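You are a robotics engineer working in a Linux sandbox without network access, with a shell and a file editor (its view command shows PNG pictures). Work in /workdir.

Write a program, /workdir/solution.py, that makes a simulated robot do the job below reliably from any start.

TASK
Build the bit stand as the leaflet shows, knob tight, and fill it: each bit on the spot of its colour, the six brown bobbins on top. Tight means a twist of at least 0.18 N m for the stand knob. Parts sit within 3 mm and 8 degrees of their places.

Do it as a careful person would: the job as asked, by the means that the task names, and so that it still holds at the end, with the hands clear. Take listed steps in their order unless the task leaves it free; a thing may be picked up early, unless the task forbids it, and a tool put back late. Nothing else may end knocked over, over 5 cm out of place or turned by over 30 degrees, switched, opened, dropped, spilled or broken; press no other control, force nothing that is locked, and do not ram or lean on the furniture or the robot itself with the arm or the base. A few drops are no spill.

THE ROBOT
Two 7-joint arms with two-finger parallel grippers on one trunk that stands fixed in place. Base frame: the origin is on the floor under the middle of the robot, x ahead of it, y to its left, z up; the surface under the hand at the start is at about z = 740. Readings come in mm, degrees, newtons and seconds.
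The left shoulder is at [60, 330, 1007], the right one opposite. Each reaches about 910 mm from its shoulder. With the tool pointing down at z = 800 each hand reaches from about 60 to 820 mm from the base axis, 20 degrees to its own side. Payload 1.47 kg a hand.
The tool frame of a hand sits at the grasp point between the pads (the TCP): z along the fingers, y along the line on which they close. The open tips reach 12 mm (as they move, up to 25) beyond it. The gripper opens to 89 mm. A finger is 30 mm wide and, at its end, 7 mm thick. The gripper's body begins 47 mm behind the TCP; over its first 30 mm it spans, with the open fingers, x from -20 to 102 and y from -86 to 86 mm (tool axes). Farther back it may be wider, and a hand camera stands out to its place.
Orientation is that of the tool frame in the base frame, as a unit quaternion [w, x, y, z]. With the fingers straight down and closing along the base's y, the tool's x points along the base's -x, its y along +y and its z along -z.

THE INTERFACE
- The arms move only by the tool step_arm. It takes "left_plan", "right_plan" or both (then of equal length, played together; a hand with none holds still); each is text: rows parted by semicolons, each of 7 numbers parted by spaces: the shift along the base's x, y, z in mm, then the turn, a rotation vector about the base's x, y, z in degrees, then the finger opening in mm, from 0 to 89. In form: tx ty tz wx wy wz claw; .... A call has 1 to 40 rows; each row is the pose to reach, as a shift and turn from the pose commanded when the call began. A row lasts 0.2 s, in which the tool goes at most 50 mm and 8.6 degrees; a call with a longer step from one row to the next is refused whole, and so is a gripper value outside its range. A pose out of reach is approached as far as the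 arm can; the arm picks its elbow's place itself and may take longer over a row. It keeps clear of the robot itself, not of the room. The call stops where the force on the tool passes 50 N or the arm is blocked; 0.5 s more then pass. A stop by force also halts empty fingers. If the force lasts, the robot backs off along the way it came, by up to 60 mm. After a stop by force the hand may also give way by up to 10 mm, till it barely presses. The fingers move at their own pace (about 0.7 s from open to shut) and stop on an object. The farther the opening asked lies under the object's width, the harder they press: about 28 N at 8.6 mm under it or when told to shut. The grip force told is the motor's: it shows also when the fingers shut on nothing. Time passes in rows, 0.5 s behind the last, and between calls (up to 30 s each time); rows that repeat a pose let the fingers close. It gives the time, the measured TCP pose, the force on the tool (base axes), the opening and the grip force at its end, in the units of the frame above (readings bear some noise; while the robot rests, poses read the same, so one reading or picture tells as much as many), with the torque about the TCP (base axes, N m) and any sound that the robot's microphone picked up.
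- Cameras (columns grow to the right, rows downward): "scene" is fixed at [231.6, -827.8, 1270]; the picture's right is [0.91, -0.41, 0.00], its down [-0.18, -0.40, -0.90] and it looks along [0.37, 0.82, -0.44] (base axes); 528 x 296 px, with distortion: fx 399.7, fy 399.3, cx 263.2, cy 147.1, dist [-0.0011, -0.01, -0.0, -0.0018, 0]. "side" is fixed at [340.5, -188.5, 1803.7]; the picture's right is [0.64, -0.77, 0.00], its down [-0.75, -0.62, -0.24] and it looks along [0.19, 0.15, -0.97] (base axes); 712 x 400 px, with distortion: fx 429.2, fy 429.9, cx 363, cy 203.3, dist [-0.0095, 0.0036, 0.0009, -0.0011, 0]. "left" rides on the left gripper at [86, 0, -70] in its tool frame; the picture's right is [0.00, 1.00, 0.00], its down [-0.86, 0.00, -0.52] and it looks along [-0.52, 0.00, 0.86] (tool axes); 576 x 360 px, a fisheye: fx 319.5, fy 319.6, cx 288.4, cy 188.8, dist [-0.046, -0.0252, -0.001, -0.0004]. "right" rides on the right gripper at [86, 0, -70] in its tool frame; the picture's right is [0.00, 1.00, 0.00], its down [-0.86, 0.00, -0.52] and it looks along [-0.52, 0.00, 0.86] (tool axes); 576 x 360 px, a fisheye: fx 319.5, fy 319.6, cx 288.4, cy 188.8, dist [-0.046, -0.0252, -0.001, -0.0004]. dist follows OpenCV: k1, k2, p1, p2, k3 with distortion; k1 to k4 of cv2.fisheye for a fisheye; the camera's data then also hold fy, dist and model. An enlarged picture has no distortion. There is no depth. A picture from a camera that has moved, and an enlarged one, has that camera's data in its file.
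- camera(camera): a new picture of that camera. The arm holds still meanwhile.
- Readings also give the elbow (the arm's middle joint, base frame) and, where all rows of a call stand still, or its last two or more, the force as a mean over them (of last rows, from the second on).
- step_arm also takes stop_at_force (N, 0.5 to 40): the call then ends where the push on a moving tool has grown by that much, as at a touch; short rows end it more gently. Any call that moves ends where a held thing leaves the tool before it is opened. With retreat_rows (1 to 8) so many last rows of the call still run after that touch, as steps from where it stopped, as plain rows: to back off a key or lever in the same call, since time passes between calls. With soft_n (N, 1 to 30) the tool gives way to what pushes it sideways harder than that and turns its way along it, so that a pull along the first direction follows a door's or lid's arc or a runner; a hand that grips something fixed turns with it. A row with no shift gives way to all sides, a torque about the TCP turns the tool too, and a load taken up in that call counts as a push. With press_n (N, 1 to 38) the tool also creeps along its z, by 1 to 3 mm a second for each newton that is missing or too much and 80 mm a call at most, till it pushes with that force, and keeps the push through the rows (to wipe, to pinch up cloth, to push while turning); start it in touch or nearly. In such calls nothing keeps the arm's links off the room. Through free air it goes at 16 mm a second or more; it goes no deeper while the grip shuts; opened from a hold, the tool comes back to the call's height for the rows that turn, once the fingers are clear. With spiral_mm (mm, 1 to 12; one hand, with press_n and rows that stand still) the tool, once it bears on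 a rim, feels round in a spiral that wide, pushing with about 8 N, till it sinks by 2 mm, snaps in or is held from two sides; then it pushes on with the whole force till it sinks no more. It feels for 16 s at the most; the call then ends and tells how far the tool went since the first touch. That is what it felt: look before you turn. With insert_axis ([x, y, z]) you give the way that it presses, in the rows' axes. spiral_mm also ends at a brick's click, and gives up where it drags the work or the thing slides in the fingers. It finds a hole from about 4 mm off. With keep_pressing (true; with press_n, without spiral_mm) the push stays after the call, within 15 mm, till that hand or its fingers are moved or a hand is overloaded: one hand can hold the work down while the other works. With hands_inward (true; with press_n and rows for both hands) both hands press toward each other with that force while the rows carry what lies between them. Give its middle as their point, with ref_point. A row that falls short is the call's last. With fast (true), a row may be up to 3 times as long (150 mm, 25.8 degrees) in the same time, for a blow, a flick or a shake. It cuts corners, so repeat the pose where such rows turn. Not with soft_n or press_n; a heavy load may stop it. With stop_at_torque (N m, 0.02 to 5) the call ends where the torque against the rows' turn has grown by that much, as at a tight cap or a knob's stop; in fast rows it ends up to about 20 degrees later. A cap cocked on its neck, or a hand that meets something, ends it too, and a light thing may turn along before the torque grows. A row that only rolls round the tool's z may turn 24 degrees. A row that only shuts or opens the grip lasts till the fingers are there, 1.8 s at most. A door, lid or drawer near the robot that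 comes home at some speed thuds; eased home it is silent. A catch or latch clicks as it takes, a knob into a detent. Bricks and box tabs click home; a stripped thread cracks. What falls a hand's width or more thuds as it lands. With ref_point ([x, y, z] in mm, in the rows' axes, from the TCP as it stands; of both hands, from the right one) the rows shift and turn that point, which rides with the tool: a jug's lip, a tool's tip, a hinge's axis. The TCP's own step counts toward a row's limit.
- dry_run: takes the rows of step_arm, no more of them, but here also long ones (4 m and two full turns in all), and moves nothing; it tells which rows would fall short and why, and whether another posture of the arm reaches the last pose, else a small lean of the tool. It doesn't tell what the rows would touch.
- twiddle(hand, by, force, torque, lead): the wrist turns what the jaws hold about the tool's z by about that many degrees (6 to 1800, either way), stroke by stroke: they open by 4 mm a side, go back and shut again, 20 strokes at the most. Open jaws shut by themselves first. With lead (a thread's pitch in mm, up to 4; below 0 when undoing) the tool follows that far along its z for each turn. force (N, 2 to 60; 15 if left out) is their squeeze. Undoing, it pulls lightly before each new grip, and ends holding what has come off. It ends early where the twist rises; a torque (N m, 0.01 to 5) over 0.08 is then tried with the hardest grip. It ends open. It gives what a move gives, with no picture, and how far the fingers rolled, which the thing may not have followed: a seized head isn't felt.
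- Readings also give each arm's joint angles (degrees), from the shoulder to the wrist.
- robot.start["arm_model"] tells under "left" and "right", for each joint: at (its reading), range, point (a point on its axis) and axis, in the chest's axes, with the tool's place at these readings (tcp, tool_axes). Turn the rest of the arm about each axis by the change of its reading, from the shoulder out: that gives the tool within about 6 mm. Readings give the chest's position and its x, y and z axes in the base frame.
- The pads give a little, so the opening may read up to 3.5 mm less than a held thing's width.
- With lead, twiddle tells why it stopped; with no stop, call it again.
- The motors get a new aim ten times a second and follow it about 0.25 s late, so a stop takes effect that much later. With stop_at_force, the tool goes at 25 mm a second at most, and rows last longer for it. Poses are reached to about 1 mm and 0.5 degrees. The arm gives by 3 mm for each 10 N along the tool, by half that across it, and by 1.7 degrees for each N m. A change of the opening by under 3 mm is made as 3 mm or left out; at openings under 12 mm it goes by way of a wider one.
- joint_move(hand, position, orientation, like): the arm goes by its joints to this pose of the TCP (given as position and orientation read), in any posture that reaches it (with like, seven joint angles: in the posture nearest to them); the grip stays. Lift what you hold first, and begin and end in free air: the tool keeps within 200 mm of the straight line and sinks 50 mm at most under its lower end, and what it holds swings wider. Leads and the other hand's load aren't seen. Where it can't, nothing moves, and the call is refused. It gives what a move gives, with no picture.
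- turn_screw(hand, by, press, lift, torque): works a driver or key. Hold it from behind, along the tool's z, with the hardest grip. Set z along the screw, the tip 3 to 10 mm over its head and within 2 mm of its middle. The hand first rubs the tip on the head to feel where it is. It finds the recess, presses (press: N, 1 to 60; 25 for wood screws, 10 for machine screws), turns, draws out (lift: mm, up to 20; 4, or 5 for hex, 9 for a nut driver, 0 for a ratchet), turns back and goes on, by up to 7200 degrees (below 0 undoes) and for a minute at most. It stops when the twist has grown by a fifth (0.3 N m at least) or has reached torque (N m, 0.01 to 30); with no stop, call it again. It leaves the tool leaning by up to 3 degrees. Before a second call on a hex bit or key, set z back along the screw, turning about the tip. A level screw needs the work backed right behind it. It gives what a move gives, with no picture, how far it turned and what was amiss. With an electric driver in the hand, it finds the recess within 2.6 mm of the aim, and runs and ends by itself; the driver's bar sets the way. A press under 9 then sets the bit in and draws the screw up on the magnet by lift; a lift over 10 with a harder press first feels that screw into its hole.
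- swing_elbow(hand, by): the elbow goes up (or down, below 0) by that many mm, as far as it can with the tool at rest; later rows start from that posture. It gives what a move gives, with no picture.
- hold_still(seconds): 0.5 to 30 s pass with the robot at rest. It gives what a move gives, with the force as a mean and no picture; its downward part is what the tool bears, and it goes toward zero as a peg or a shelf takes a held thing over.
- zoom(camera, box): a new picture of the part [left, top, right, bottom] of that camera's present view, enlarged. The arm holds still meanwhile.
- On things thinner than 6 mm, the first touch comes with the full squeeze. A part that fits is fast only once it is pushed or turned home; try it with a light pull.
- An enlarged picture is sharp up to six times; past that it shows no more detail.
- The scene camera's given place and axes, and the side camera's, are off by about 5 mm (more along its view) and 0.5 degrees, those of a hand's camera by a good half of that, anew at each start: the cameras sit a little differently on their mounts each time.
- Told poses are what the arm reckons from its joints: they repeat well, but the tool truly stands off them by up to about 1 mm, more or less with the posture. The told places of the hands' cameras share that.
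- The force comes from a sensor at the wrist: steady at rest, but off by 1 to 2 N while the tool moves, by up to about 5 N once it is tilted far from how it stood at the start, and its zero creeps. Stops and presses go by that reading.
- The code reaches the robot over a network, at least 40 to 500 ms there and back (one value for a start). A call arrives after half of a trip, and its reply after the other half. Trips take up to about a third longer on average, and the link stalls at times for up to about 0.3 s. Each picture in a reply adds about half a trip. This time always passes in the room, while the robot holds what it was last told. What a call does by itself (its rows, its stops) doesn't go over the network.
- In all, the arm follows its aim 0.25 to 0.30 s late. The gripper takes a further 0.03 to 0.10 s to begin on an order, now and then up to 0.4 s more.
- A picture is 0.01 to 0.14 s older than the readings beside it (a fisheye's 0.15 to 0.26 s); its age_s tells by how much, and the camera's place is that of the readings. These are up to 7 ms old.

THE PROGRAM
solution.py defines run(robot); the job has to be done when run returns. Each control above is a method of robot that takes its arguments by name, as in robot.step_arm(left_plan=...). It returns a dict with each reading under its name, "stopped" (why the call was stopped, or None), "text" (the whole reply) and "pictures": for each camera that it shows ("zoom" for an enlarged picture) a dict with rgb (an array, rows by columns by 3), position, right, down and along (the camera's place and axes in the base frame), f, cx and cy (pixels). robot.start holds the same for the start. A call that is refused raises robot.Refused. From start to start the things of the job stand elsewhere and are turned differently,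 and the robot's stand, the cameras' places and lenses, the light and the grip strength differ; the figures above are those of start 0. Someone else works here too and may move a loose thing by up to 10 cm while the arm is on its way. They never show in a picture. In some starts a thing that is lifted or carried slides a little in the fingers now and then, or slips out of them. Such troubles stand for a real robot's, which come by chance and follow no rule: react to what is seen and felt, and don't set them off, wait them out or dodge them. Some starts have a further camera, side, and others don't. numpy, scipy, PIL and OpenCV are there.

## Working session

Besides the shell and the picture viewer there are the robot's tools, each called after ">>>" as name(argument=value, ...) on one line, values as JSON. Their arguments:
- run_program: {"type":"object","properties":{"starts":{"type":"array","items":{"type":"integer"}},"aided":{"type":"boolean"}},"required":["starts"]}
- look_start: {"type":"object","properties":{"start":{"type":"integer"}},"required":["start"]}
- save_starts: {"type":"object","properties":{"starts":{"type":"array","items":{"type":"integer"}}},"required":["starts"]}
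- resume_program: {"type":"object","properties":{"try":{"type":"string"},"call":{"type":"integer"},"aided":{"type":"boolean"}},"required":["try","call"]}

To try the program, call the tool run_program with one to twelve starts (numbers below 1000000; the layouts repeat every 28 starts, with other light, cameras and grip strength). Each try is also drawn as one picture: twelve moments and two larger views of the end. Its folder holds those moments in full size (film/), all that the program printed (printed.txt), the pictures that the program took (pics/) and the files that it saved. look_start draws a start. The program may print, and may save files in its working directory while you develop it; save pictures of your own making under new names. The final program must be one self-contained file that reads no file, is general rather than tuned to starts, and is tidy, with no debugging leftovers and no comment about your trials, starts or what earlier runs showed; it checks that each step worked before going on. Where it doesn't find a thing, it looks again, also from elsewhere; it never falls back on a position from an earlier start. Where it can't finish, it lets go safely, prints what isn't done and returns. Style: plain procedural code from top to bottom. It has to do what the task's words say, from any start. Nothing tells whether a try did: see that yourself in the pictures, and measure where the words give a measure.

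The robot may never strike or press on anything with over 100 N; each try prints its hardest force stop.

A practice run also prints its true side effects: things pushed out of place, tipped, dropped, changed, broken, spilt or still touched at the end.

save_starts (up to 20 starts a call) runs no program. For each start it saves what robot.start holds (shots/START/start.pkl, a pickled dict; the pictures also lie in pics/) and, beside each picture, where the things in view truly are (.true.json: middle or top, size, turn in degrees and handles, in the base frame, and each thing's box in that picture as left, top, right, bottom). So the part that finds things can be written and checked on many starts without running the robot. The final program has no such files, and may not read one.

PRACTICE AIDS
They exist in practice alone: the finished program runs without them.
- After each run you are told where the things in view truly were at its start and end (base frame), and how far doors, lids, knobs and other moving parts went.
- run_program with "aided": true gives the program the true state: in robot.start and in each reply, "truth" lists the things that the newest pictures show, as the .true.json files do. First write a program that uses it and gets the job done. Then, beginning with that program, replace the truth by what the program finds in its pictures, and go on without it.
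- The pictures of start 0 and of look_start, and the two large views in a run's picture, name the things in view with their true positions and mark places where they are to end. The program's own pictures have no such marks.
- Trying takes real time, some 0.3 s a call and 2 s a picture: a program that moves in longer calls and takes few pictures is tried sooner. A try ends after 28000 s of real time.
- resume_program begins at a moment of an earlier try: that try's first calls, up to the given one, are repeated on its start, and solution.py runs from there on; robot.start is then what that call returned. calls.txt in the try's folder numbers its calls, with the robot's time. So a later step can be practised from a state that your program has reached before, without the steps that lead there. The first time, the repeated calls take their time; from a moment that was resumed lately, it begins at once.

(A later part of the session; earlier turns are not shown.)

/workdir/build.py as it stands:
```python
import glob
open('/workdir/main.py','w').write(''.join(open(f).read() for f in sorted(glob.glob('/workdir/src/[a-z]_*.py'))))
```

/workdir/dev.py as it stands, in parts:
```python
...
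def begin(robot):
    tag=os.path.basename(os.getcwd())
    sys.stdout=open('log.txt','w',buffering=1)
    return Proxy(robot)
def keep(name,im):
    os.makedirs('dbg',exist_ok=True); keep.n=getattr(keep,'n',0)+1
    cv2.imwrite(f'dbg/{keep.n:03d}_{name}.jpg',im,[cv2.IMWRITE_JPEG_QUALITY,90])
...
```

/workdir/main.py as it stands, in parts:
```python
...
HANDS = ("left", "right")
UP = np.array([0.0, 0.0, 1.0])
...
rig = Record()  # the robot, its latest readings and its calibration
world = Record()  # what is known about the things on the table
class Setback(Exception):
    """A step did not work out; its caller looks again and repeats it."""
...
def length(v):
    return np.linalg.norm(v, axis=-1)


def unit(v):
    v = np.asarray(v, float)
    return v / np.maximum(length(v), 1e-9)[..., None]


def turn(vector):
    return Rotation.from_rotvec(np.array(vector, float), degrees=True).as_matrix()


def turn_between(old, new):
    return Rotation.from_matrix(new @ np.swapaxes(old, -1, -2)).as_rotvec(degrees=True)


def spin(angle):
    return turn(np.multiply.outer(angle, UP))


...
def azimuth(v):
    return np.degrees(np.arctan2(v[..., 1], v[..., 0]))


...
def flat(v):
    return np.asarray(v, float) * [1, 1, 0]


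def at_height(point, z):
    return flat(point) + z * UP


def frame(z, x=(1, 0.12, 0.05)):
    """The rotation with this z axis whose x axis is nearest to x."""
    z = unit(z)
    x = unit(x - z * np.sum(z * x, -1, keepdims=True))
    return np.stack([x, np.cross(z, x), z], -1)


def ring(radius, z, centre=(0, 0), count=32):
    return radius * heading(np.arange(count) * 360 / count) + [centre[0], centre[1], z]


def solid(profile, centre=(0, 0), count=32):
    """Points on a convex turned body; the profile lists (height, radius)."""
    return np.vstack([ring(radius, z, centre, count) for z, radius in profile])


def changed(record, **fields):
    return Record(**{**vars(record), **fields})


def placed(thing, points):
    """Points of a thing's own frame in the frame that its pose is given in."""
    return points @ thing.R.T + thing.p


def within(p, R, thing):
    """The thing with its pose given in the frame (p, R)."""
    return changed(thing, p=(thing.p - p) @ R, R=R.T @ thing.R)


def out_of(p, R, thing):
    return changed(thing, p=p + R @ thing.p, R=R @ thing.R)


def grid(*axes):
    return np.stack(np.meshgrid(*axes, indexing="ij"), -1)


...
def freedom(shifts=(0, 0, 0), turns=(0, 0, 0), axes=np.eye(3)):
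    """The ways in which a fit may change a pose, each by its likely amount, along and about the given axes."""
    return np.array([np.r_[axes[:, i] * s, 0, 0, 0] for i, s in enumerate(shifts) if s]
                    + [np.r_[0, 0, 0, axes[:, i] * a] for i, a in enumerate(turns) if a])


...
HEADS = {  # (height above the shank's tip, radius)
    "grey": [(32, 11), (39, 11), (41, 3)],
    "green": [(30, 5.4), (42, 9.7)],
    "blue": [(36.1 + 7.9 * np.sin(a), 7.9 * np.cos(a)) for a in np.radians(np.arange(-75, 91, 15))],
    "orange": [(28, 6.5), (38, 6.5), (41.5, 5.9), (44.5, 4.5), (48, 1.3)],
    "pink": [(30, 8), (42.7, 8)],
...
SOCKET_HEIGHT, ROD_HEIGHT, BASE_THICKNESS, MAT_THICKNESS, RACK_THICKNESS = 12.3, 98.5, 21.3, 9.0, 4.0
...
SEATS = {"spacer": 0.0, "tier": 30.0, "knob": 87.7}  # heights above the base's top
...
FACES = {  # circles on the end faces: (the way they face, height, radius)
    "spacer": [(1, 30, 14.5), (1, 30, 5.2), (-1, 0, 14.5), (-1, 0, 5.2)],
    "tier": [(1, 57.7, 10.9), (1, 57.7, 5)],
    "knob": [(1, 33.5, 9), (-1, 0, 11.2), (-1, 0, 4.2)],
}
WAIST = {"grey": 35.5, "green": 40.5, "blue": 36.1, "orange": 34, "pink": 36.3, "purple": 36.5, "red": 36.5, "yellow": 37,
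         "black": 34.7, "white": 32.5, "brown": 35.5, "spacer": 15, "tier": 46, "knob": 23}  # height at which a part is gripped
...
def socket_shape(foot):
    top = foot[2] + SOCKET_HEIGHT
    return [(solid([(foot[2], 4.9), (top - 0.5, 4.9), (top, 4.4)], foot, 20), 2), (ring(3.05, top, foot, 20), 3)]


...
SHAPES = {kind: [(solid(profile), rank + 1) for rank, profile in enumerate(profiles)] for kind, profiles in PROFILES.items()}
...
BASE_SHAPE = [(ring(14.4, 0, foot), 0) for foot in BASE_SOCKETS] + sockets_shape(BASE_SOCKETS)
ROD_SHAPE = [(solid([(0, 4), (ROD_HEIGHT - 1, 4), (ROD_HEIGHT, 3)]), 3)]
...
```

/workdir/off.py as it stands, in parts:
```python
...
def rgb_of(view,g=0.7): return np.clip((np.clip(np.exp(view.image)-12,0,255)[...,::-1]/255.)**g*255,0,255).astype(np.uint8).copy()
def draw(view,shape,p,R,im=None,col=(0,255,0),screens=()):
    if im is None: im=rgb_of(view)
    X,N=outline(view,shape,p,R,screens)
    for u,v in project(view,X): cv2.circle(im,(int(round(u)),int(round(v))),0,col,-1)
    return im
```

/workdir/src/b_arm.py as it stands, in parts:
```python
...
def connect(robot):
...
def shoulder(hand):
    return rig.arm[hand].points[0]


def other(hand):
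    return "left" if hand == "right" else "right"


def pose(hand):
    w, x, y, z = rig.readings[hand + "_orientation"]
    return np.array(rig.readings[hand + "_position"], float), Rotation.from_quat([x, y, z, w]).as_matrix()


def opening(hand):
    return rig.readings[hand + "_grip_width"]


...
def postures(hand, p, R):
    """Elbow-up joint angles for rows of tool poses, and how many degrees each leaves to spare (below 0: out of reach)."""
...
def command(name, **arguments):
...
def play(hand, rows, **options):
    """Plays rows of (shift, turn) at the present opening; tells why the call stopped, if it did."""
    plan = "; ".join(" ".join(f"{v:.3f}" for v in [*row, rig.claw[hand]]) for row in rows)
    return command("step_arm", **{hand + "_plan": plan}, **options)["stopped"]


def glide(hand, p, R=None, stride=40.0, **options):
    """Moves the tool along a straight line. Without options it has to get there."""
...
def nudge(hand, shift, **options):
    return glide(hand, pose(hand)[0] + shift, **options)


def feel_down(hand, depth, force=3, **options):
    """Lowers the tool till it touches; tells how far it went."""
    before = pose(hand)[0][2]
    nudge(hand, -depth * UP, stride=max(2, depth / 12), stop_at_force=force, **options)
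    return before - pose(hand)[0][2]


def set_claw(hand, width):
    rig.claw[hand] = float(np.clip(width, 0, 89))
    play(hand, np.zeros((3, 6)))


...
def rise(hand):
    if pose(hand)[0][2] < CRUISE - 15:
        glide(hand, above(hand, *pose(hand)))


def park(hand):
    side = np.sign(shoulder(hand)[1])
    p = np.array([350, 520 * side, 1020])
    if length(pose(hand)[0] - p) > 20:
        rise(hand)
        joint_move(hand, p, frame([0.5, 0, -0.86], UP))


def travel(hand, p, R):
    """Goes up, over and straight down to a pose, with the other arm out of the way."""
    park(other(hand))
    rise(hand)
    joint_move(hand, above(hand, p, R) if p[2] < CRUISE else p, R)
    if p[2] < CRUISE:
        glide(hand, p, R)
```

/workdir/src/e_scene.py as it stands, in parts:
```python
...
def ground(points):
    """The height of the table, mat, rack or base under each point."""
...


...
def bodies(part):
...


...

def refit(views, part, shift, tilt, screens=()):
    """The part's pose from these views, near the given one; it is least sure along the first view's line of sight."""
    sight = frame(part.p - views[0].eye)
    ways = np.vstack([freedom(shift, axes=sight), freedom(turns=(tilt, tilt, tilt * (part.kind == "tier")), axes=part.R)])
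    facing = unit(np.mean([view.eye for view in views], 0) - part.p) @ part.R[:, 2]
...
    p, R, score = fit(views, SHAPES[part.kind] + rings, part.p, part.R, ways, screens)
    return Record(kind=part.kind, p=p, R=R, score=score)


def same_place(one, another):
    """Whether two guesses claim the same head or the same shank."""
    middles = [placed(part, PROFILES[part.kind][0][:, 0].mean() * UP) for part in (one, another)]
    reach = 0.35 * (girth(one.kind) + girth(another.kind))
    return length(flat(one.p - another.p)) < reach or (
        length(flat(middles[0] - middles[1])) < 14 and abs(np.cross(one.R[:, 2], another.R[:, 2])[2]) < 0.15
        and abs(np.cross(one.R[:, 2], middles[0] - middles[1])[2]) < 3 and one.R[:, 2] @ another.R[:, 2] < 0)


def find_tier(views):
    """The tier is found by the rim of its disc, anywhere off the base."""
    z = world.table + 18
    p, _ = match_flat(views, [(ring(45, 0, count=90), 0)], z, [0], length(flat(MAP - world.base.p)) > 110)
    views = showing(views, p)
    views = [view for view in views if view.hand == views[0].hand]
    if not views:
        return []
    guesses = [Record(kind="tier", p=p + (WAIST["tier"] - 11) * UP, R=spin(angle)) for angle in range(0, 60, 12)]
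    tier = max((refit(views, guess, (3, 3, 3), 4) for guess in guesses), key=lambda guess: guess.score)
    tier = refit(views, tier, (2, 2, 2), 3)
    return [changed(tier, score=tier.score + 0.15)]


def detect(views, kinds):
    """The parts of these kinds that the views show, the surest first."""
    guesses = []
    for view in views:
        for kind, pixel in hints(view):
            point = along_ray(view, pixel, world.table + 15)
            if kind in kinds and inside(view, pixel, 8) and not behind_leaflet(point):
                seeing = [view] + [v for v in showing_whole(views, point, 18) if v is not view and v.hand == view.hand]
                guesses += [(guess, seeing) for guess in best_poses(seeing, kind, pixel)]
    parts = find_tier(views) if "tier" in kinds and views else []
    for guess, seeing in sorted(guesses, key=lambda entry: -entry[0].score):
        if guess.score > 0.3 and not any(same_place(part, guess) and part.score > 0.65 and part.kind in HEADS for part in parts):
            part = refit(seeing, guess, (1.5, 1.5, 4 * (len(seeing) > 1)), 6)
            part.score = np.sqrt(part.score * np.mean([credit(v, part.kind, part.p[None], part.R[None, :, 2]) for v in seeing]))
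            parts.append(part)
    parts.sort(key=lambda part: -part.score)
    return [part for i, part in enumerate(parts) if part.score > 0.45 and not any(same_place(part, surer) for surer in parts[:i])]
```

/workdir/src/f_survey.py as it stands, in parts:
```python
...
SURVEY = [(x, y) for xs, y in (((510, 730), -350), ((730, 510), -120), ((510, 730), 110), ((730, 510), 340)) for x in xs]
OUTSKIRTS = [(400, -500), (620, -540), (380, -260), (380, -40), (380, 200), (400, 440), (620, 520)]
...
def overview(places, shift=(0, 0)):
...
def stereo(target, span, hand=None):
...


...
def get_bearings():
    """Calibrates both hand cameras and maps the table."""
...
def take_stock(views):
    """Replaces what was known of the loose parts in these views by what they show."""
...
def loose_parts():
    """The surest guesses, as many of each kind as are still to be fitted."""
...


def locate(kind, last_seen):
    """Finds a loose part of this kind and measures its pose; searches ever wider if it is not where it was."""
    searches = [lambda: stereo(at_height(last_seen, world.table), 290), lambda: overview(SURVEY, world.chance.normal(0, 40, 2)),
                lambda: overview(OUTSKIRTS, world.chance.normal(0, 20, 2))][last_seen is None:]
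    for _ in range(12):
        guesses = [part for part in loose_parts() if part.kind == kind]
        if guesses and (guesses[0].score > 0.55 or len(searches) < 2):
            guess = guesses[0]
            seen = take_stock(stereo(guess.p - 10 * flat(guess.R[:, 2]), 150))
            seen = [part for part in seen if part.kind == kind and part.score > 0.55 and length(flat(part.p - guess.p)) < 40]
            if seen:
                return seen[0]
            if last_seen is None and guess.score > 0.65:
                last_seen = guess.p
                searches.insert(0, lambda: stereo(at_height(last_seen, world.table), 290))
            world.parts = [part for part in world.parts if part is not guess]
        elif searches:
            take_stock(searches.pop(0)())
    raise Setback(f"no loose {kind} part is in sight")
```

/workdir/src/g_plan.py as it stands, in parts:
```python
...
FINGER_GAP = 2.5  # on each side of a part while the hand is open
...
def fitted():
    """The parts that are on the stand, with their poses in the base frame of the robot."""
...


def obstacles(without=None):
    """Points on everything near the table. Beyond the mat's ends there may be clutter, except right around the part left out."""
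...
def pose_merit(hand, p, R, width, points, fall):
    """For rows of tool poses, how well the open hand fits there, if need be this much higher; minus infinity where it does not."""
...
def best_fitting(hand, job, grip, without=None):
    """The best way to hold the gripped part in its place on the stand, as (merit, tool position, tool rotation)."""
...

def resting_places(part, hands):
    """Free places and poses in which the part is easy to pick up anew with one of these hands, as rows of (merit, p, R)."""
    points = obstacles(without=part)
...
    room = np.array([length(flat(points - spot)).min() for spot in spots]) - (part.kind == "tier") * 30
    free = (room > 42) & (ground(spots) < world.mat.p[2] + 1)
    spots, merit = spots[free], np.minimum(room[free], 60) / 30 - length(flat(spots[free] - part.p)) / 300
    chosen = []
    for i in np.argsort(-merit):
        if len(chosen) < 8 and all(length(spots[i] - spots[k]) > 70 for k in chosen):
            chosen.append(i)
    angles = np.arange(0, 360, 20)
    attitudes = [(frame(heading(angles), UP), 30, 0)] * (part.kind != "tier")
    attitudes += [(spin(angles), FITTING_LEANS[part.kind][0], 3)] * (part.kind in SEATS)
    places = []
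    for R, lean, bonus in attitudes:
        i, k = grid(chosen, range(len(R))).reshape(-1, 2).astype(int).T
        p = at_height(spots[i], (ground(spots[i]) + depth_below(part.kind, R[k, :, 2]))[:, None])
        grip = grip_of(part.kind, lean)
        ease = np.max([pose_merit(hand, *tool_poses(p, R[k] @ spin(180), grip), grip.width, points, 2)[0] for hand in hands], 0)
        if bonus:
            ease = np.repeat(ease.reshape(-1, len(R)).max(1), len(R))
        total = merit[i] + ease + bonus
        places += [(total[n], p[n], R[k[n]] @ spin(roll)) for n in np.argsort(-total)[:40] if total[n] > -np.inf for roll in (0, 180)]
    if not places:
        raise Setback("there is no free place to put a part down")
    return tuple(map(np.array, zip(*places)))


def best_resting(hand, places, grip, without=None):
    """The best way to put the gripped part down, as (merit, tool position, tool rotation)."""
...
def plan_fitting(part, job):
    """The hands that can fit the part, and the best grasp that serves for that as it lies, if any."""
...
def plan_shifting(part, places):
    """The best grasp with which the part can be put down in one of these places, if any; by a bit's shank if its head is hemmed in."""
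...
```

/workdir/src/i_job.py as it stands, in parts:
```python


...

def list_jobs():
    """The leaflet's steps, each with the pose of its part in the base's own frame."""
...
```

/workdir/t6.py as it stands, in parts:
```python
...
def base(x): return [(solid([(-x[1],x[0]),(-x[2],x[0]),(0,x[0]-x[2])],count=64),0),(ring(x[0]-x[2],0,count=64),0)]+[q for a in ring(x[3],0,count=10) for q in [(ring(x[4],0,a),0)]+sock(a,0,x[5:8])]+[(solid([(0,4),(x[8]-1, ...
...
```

```bash
cd /workdir; cat > src/h_act.py <<'E'


# ---------------------------------------------------------------- picking up and putting down

def aligned(R, axis, wanted):
    """The rotation R, turned by the least amount that brings the axis onto the wanted one."""
    return Rotation.align_vectors([wanted], [axis])[0].as_matrix() @ R


def middle(part):
    return part.p - 16 * part.R[:, 2] * (part.kind not in ("spacer", "knob"))


def span_of(kind):
    return 130 if kind == "tier" else 72


def pick(part, hand, grip, p, R):
    """Measures the part once more from the hand's own posture, grips it, and lifts it."""
    park(other(hand))
    rise(hand)
    set_claw(hand, grip.width + 2 * FINGER_GAP)
    world.parts = [known for known in world.parts if known is not part]
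    world.last_seen = part.p
    if (R @ grip.R)[:, 2] @ part.R[:, 2] < 0:
        part = changed(part, R=part.R @ turn([180, 0, 0]))
    asides = p + 45 * UP + np.outer([35, -35, 0], R[:, 1])
    room = pose_merit(hand, asides, np.array([R] * 3), grip.width, obstacles(part), 0)[0] - [0, 0, 3]
    travel(hand, asides[room.argmax()], R)
    views, seen = [], part
    for height in (25, 24):
        views.append(look(hand, middle(seen), span_of(part.kind)))
        ways = np.vstack([freedom((2.5, 2.5, 1)), freedom(turns=(4, 4, 2 * (part.kind == "tier")), axes=seen.R)])
        seen = refit(views, seen, ways)
        if seen.score < 0.4 or length(seen.p - part.p) > 7:
            world.parts.append(changed(part, score=0.6))
            raise Setback(f"the {part.kind} part is not where it was")
        tool = aligned(R, part.R[:, 2], seen.R[:, 2])
        glide(hand, seen.p - tool @ grip.p + height * UP, tool)
    world.parts.append(changed(seen, score=0.6))
    short = 24 - feel_down(hand, 24)
    if short > max(1.5, 22 - (grip.p + grip.station * grip.R[:, 2])[2]):
        raise Setback(f"the fingers met something beside the {part.kind} part")
    held = within(*pose(hand), seen)
    held.p[1] = -grip.station * held.R[1, 2]
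    set_claw(hand, 0)
    world.parts.pop()
    rig.grip = changed(grip, hand=hand, p=held.p, R=held.R)
    nudge(hand, 50 * UP)
    check_grip()


def held_part(view):
    return out_of(view.tcp, view.tool, rig.grip)


def check_grip(view=None):
    """Makes sure that the part is still in the fingers, and measures how it sits there."""
    grip = rig.grip
    if opening(grip.hand) < grip.width - 7:
        raise Setback(f"the {grip.kind} part is not in the fingers")
    view = view or look(grip.hand, middle(out_of(*pose(grip.hand), grip)), span_of(grip.kind))
    part = held_part(view)
    for shift, tilt in ((1, 3), (4, 12)):
        seen = refit([view], part, across_sight(view, part, shift, tilt))
        if seen.score > 0.45:
            break
    if seen.score < 0.3:
        raise Setback(f"the {grip.kind} part is not to be seen in the fingers")
    if grip.kind in HEADS and not grip.station:
        ways = np.vstack([freedom((0, 0.5, 0), axes=view.tool), freedom(turns=(1.5, 1.5, 0), axes=seen.R)])
        seen.p, seen.R, _ = fit([view], SHAPES[grip.kind][:1], seen.p, seen.R, ways, bodies(seen)[1:], scales=(1, 0.3))
    held = within(view.tcp, view.tool, seen)
    rig.grip = changed(grip, p=held.p, R=held.R)


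def release():
    """Opens the fingers a little; gives the part as it was let go."""
    part = out_of(*pose(rig.grip.hand), rig.grip)
    set_claw(part.hand, part.width + 2 * FINGER_GAP)
    rig.grip, world.last_seen = None, part.p
    return part


def put_down(places):
    hand = rig.grip.hand
    merit, p, R = best_resting(hand, places, rig.grip)
    if merit == -np.inf:
        raise Setback(f"the {rig.grip.kind} part cannot be put down as it is held")
    travel(hand, p + 35 * UP, R)
    check_grip()
    feel_down(hand, 37, force=2)
    part = release()
    world.parts.insert(0, Record(kind=part.kind, p=part.p, R=part.R, score=0.9))
    rise(hand)


def let_go():
    """After a setback: sets down what a hand may still hold, as it is, and takes the hands up."""
    if rig.grip:
        hand, kind = rig.grip.hand, rig.grip.kind
        world.last_seen = pose(hand)[0]
        if opening(hand) > rig.grip.width - 7:
            try:
                rise(hand)
                spot = free_spots(changed(rig.grip, p=pose(hand)[0]))[0][0]
                R = pose(hand)[1] if kind in SEATS else frame(-UP, spot - shoulder(hand))
                travel(hand, at_height(spot, world.table + 110), R)
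            except Setback as setback:
                print("setting it down right here:", setback)
            feel_down(hand, pose(hand)[0][2] - world.table - 20, force=2)
            release()
        rig.grip = None
    for hand in HANDS:
        rise(hand)


# ---------------------------------------------------------------- fitting parts to the stand

def seat_of(job):
    return out_of(world.base.p, world.base.R, job)


def upright_at(waist, R):
    """The tool pose, near the rotation R, that holds the part upright with its waist at this point."""
    R = aligned(R, R @ rig.grip.R[:, 2], UP)
    return waist - R @ rig.grip.p, R


def screens_in(view, but=None):
    parts = [part for part in fitted() if part.kind != but] + ([held_part(view)] if rig.grip else [])
    return [body for part in parts for body in bodies(part)] + [placed(world.base, ROD_SHAPE[0][0])] * (but != "rod")


def sight_socket(views, job, mount):
    """The pose of the base or tier from these views."""
    shape, but = (SHAPES["tier"], "tier") if job.kind == "brown" else (BASE_SHAPE, None)
    p, R, score = fit(views, shape, mount.p, mount.R, freedom((2, 2, 0.8), (0, 0, 1)), screens_in(views[-1], but))
    if score < 0.35:
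        raise Setback("the stand is not where it was")
    return Record(p=p, R=R)


def insert_bit(job, R):
    """Steers the held bit's tip over its socket by sight, and lowers it in."""
    hand, waist = rig.grip.hand, WAIST[job.kind]
    mount = [part for part in fitted() if part.kind == "tier"][0] if job.kind == "brown" else world.base
    foot = (seat_of(job).p - (waist + 0.3) * UP - mount.p) @ mount.R
    mouth = placed(mount, foot) + SOCKET_HEIGHT * UP
    travel(hand, *upright_at(mouth + (waist + 42) * UP, R))
    first = look(hand, mouth + 25 * UP, 150)
    check_grip(first)
    mount = sight_socket([first], job, mount)
    mouth = placed(mount, foot) + SOCKET_HEIGHT * UP
    glide(hand, *upright_at(mouth + (waist + 25) * UP, R))
    feel_down(hand, 20)
    for attempt in range(10):
        view = look(hand, mouth + 18 * UP, 80)
        check_grip(view)
        if attempt == 0:
            mount = sight_socket([first, view], job, mount)
            mouth = placed(mount, foot) + SOCKET_HEIGHT * UP
        ways = freedom((0.7, 0.7, 0), axes=frame(mouth - view.eye))
        mouth = fit([view], socket_shape(-SOCKET_HEIGHT * UP), mouth, np.eye(3), ways, bodies(held_part(view)), (1, 0.3))[0]
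        p, tool = upright_at(mouth + (waist + 4) * UP, R)
        miss = mouth - placed(held_part(view), -waist * UP)
        if length(flat(miss)) > 0.5 + 0.05 * attempt or length(turn_between(view.tool, tool)) > 1.5:
            glide(hand, pose(hand)[0] + p - view.tcp, turn(turn_between(view.tool, tool)) @ pose(hand)[1])
            continue
        if feel_down(hand, 13 - miss[2]) + miss[2] > 4:
            return
        view = look(hand, mouth + 18 * UP, 80)
        check_grip(view)
        tip = placed(held_part(view), -waist * UP)
        ray = unit(tip - view.eye)
        rig.grip.p += np.clip((mouth - tip)[2] / ray[2] + world.chance.normal(0, 0.15 * attempt), -4, 4) * ray @ view.tool
        nudge(hand, 4 * UP)
    raise Setback(f"the {job.name} does not go into its socket")


def find_rod(job, R):
    """Sights the top of the rod from two sides, past the held part; gives where it is."""
    hand, top = rig.grip.hand, world.base.p + ROD_HEIGHT * UP
    p, R = upright_at(top + (WAIST[job.kind] + 22) * UP, R)
    stations = p - unit(flat(R[:, 0])) * (55 if job.kind == "tier" else 10) + np.outer([-50, -25, 0, 25, 50], R[:, 1])
    stations = stations[postures(hand, stations, np.array([R] * 5))[1] > 5][:4]
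    if len(stations) < 2:
        raise Setback("the rod cannot be sighted from here")
    travel(hand, stations[0], R)
    views = [look(hand, top - 15 * UP, 70)]
    glide(hand, stations[-1], R)
    views.append(look(hand, top - 15 * UP, 70))
    screens = [body for part in fitted() if part.kind in SEATS for body in bodies(part)]
    foot, _, score = fit(views, ROD_SHAPE, world.base.p, np.eye(3), freedom((2.5, 2.5, 1)), screens)
    if score < 0.35:
        raise Setback("the stand is not where it was")
    return foot + ROD_HEIGHT * UP


def set_on_rod(job, R):
    """Brings the held part's hole down over the top of the rod; tells how far the rod went in."""
    hand, top = rig.grip.hand, find_rod(job, R)
    glide(hand, *upright_at(top + (WAIST[job.kind] + 15) * UP, R))
    check_grip()
    glide(hand, *upright_at(top + (WAIST[job.kind] + 6) * UP, R))
    glide(hand, *upright_at(top + (WAIST[job.kind] + 5) * UP, R))
    feel_down(hand, 20)
    return lambda: (top - placed(out_of(*pose(hand), rig.grip), -WAIST[job.kind] * UP))[2]


def slide_down_rod(job, R):
    hand = rig.grip.hand
    depth = set_on_rod(job, R)
    if depth() < 5:
        play(hand, np.zeros((2, 6)), press_n=8, spiral_mm=5, insert_axis=[0, 0, -1])
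    if depth() < 5:
        raise Setback(f"the {job.name} does not go onto the rod")
    feel_down(hand, ROD_HEIGHT - SEATS[job.kind] - depth() + 1, force=6, soft_n=4)


def screw_on_knob(job, R):
    hand = rig.grip.hand
    depth = set_on_rod(job, R)
    print("knob depth", depth())
    for _ in range(3):
        reply = command("twiddle", hand=hand, by=1800, force=15, torque=0.06, lead=1.25)
        print("knob depth", depth(), {k: v for k, v in reply.items() if not k.startswith(("left", "right", "pict", "chest"))})
        if reply["stopped"]:
            break
    set_claw(hand, 0)
    play(hand, np.zeros((5, 6)), press_n=15)
    play(hand, np.outer(np.arange(1, 31), [0, 0, 0, 0, 0, -2]), press_n=15, stop_at_torque=0.28)
    print(rig.readings[hand + "_moment"])


def seen_in_place(views, job):
    """The part as these views show it at its place on the stand, or None if it is not there."""
    seat = seat_of(job)
    ways = np.vstack([freedom((1, 1, 2.5)), freedom(turns=(1.5, 1.5, 6 * (job.kind == "tier")))])
    screens = [body for part in fitted() if part.kind == "tier" for body in bodies(part)] if job.kind == "knob" and False else []
    if job.kind in HEADS:
        screens = [solid([(-1, 4.9), (SOCKET_HEIGHT, 4.9)]) + seat.p - WAIST[job.kind] * UP]
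    seen = refit(views, seat, ways, screens)
    print("in place", job.name, seen.p - seat.p, seen.R[:, 2], seen.score)
    if seen.score > 0.4 and length(flat(seen.p - seat.p)) < 3.5 and abs(seen.p - seat.p)[2] < 3:
        return seen


def fit_part(job):
    """Puts the held part in its place, lets go, and looks whether it is there."""
    hand = rig.grip.hand
    merit, _, R = best_fitting(hand, job, rig.grip)
    if merit == -np.inf:
        raise Setback(f"the {job.name} cannot be fitted as it is held")
    {"spacer": slide_down_rod, "tier": slide_down_rod, "knob": screw_on_knob}.get(job.kind, insert_bit)(job, R)
    release()
    views = []
    for lift in (12, 30):
        nudge(hand, lift * UP)
        views.append(look(hand, middle(seat_of(job)), span_of(job.kind)))
    rise(hand)
    seen = seen_in_place(views, job)
    if not seen:
        raise Setback(f"the {job.name} is not in its place")
    if job.kind == "tier":
        job.R = spin(azimuth(world.base.R.T @ seen.R[:, 0]))
    job.done = True
E
cat >> src/i_job.py <<'E'


def work_on(job):
    """One round of a job: its part is either fitted, or laid out so that it can be gripped for fitting."""
    part = locate(job.kind)
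    hands, grasp = plan_fitting(part, job)
    if grasp:
        pick(part, *grasp[1:])
        return fit_part(job)
    places = resting_places(part, hands)
    grasp = plan_shifting(part, places)
    if not grasp:
        raise Setback(f"the {job.name} is hemmed in")
    pick(part, *grasp[1:])
    put_down(places)


def do_job(job):
    world.doubt, world.last_seen = 0.0, None
    for _ in range(10):
        try:
            work_on(job)
        except Setback as setback:
            print(f"{job.name}: {setback}")
            world.doubt = min(world.doubt + 0.3, 1.5)
            let_go()
        if job.done:
            return True
    return False


def run(robot):
    connect(robot)
    rig.grip = None
    world.jobs, world.parts, world.doubt, world.chance = list_jobs(), [], 0.0, np.random.default_rng(0)
    get_bearings()
    for job in world.jobs[:13]:
        do_job(job)
    tier, bobbins = world.jobs[11], world.jobs[13:]
    for job in bobbins:
        job.p = tier.R @ job.p
    for job in sorted(bobbins, key=lambda job: -seat_of(job).p[0]):
        do_job(job)
    for hand in HANDS:
        park(hand)
    for job in world.jobs:
        if not job.done:
            print("not done:", job.name)
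E
python - <<'E'
s=open('/workdir/src/e_scene.py').read()
i=s.index('def refit('); j=s.index('def same_place')
s=s[:i]+'''def across_sight(view, part, shift, tilt, depth=0):
    """A part's freedom to shift across the line of sight, to tilt, and to shift along that line."""
    return np.vstack([freedom((shift, shift, depth), axes=frame(part.p - view.eye)),
                      freedom(turns=(tilt, tilt, tilt * (part.kind == "tier")), axes=part.R)])


def refit(views, part, ways, screens=()):
    """The part's pose from these views, near the given one."""
    facing = unit(np.mean([view.eye for view in views], 0) - part.p) @ part.R[:, 2]
    rings = [(ring(radius, z - WAIST[part.kind]), 4 + i) for i, (side, z, radius) in enumerate(FACES.get(part.kind, [])) if side * facing > 0.4]
    p, R, score = fit(views, SHAPES[part.kind] + rings, part.p, part.R, ways, screens)
    return Record(kind=part.kind, p=p, R=R, score=score)


'''+s[j:]
s=s.replace('''    tier = max((refit(views, guess, (3, 3, 3), 4) for guess in guesses), key=lambda guess: guess.score)
    tier = refit(views, tier, (2, 2, 2), 3)
''','''    tier = max((refit(views, guess, across_sight(views[0], guess, 4, 5, 3)) for guess in guesses), key=lambda guess: guess.score)
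    tier = refit(views, tier, across_sight(views[0], tier, 3, 4, 2))
''')
s=s.replace("part = refit(seeing, guess, (1.5, 1.5, 4 * (len(seeing) > 1)), 6)","part = refit(seeing, guess, across_sight(seeing[0], guess, 1.5, 6, 4 * (len(seeing) > 1)))")
open('/workdir/src/e_scene.py','w').write(s)
s=open('/workdir/src/g_plan.py').read()
i=s.index('def resting_places'); j=s.index('    angles = np.arange(0, 360, 20)')
s=s[:i]+'''def free_spots(part):
    """Some roomy spots on and before the mat, the best first, with their merits; those near the part count for more."""
    points = obstacles(without=part)
    spots = placed(world.mat, grid(np.arange(-235, 126, 30), np.arange(-270, 271, 30), [0]).reshape(-1, 3))
    room = np.array([length(flat(points - spot)).min() for spot in spots]) - (part.kind == "tier") * 30
    free = (room > 42) & (ground(spots) < world.mat.p[2] + 1)
    spots, merit = spots[free], np.minimum(room[free], 60) / 30 - length(flat(spots[free] - part.p)) / 300
    chosen = []
    for i in np.argsort(-merit):
        if len(chosen) < 8 and all(length(spots[i] - spots[k]) > 70 for k in chosen):
            chosen.append(i)
    if not chosen:
        raise Setback("there is no free place to put a part down")
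    return spots[chosen], merit[chosen]


def resting_places(part, hands):
    """Free places and poses in which the part is easy to pick up anew with one of these hands, as rows of (merit, p, R)."""
    points, (spots, merit) = obstacles(without=part), free_spots(part)
'''+s[j:]
s=s.replace("grid(chosen, range(len(R)))","grid(range(len(spots)), range(len(R)))")
open('/workdir/src/g_plan.py','w').write(s)
s=open('/workdir/src/f_survey.py').read()
i=s.index('def locate(')
s=s[:i]+'''def locate(kind):
    """Finds a loose part of this kind and measures its pose; searches ever wider if it is not where it was."""
    searches = [(SURVEY, 40), (OUTSKIRTS, 20)]
    for _ in range(12):
        guesses = [part for part in loose_parts() if part.kind == kind and (part.score > 0.55 or len(searches) < 2)]
        if guesses and (world.last_seen is None or length(flat(guesses[0].p - world.last_seen)) < 50):
            guess, world.last_seen = guesses[0], None
            seen = take_stock(stereo(guess.p - 10 * flat(guess.R[:, 2]), 150))
            seen = [part for part in seen if part.kind == kind and part.score > 0.55 and length(flat(part.p - guess.p)) < 40]
            if seen:
                return seen[0]
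            world.parts = [part for part in world.parts if part is not guess]
            if guess.score > 0.58:
                world.last_seen = guess.p
        elif world.last_seen is not None:
            take_stock(stereo(at_height(world.last_seen, world.table), 290))
            world.last_seen = None
        elif searches:
            places, scatter = searches.pop(0)
            take_stock(overview(places, world.chance.normal(0, scatter, 2)))
    raise Setback(f"no loose {kind} part is in sight")
'''
open('/workdir/src/f_survey.py','w').write(s)
E
python build.py
cat > trial.py <<'E'
"dev wrapper around main: logs, keeps annotated pictures and a pickle of state per call"
import sys; sys.path.insert(0,'/workdir')
from dev import *
import dev, main as M, copy
OPT={}
def nice(x):
    if isinstance(x,M.Record): return '<'+' '.join(f'{k}={nice(v) if k!="R" else nice(v[:,2])}' for k,v in vars(x).items() if k in('kind','p','R','score','lean','station','hand'))+'>'
    if isinstance(x,(list,tuple)): return '['+', '.join(nice(v) for v in x[:8])+']'
    if isinstance(x,float): return '%.2f'%x
    if isinstance(x,np.ndarray) and x.shape==(3,3): return 'z'+str(x[:,2])
    return str(x)
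def hook(robot):
    depth=[0]; pend=[]
    def flush():
        while pend:
            v,name=pend.pop(0); keep(name,v.dbg); del v.dbg
    look0=M.look
    def look(hand,target,span,**k):
        v=look0(hand,target,span,**k); v.n=robot.n; v.box=[rgb_of(v)]; v.name=f'{robot.n:04d}_{sys._getframe(1).f_code.co_name}'; save(v); return v
    def save(v):
        os.makedirs('dbg',exist_ok=True); cv2.imwrite(f'dbg/{v.name}.jpg',v.box[0],[cv2.IMWRITE_JPEG_QUALITY,85])
    M.look=look
    fit0=M.fit
    def fit(views,shape,p,R,ways,screens=(),scales=(1,.3,.1)):
        r=fit0(views,shape,p,R,ways,screens,scales); who=sys._getframe(1).f_code.co_name
        if who=='refit': who=sys._getframe(2).f_code.co_name
        if who not in('detect','find_tier','<genexpr>','find_slab','find_leaflet'):
            print(f'      fit {who} n{[v.n for v in views][-3:]} d{r[0]-p} t{M.turn_between(R,r[1])} s{r[2]:.2f}')
            v=views[-1]; v.k=getattr(v,'k',0)+1; draw(v,shape,r[0],r[1],v.box[0],[(0,255,0),(0,0,255),(255,255,0),(255,0,255)][(v.k-1)%4],screens); save(v)
        return r
    M.fit=fit
    def wrap(name,after=None):
        f=getattr(M,name)
        def g(*a,**k):
            t=time.time(); r=f(*a,**k); 
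            if after: after(r,a,time.time()-t)
            return r
        setattr(M,name,g)
    def stock(r,a,t):
        print(f'   stock {t:.1f}s',' '.join(f'{p.kind}{p.score*100:.0f}@{p.p[0]:.0f},{p.p[1]:.0f},{p.p[2]:.0f}/{p.R[2,2]:.1f}' for p in r if p.score>.55))
        for v in a[0]:
            for p in r:
                if p.score>.55: draw(v,M.SHAPES[p.kind],p.p,p.R,v.box[0])
            save(v)
    wrap('take_stock',stock)
    wrap('plan_fitting',lambda r,a,t:print(f'   plan_fitting {t:.1f}s',nice(a[0]),nice(r)))
    wrap('plan_shifting',lambda r,a,t:print(f'   plan_shifting {t:.1f}s',nice(r)))
    wrap('check_grip',lambda r,a,t:print('      grip',nice(M.rig.grip)))
    wrap('calibrate_on_base',lambda r,a,t:print('   cal',a[0],M.rig.offset[a[0]],M.rig.wood[a[0]],r))
    w0=M.work_on
    def work_on(job):
        print(f'=== {job.name} call {robot.n} t{M.rig.readings["t"]:.0f} real {time.time()-T0:.0f} cpu {time.process_time():.0f}')
        os.makedirs('state',exist_ok=True); pickle.dump((vars(M.world),{k:v for k,v in vars(M.rig).items() if k in('offset','wood','claw','grip')}),open(f'state/{robot.n}.pkl','wb'))
        return w0(job)
    M.work_on=work_on
def run(robot):
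    global T0; T0=time.time()
    robot=begin(robot); hook(robot)
    try: (OPT.get('main') or M.run)(robot)
    except Exception: print(traceback.format_exc())
    print(f'END calls {robot.n} real {time.time()-T0:.0f} cpu {time.process_time():.0f}')
E
cat > solution.py <<'E'
import sys; sys.path.insert(0,'/workdir')
from trial import run
E
python -c "import trial"
```

```text
(no output)
```

```bash
cd /workdir && ls && wc -l src/*.py
```

```text
__pycache__
build.py
dd.py
dev.py
eng.py
exp1.py
kin.py
lib0.py
main.py
montage.py
off.py
pics
runs
shots
solution.py
src
start0
t1.py
t10.py
t11.py
t12.py
t13.py
t14.py
t15.py
t2.py
t3.py
t4.py
t5.py
t6.py
t7.py
t8.py
t9.py
t_base.py
t_kin.py
t_prof.py
t_surv.py
tmp
trial.py
  102 src/a_head.py
  155 src/b_arm.py
  173 src/c_eye.py
   83 src/d_models.py
  296 src/e_scene.py
  147 src/f_survey.py
  250 src/g_plan.py
  267 src/h_act.py
   58 src/i_job.py
 1531 total
```

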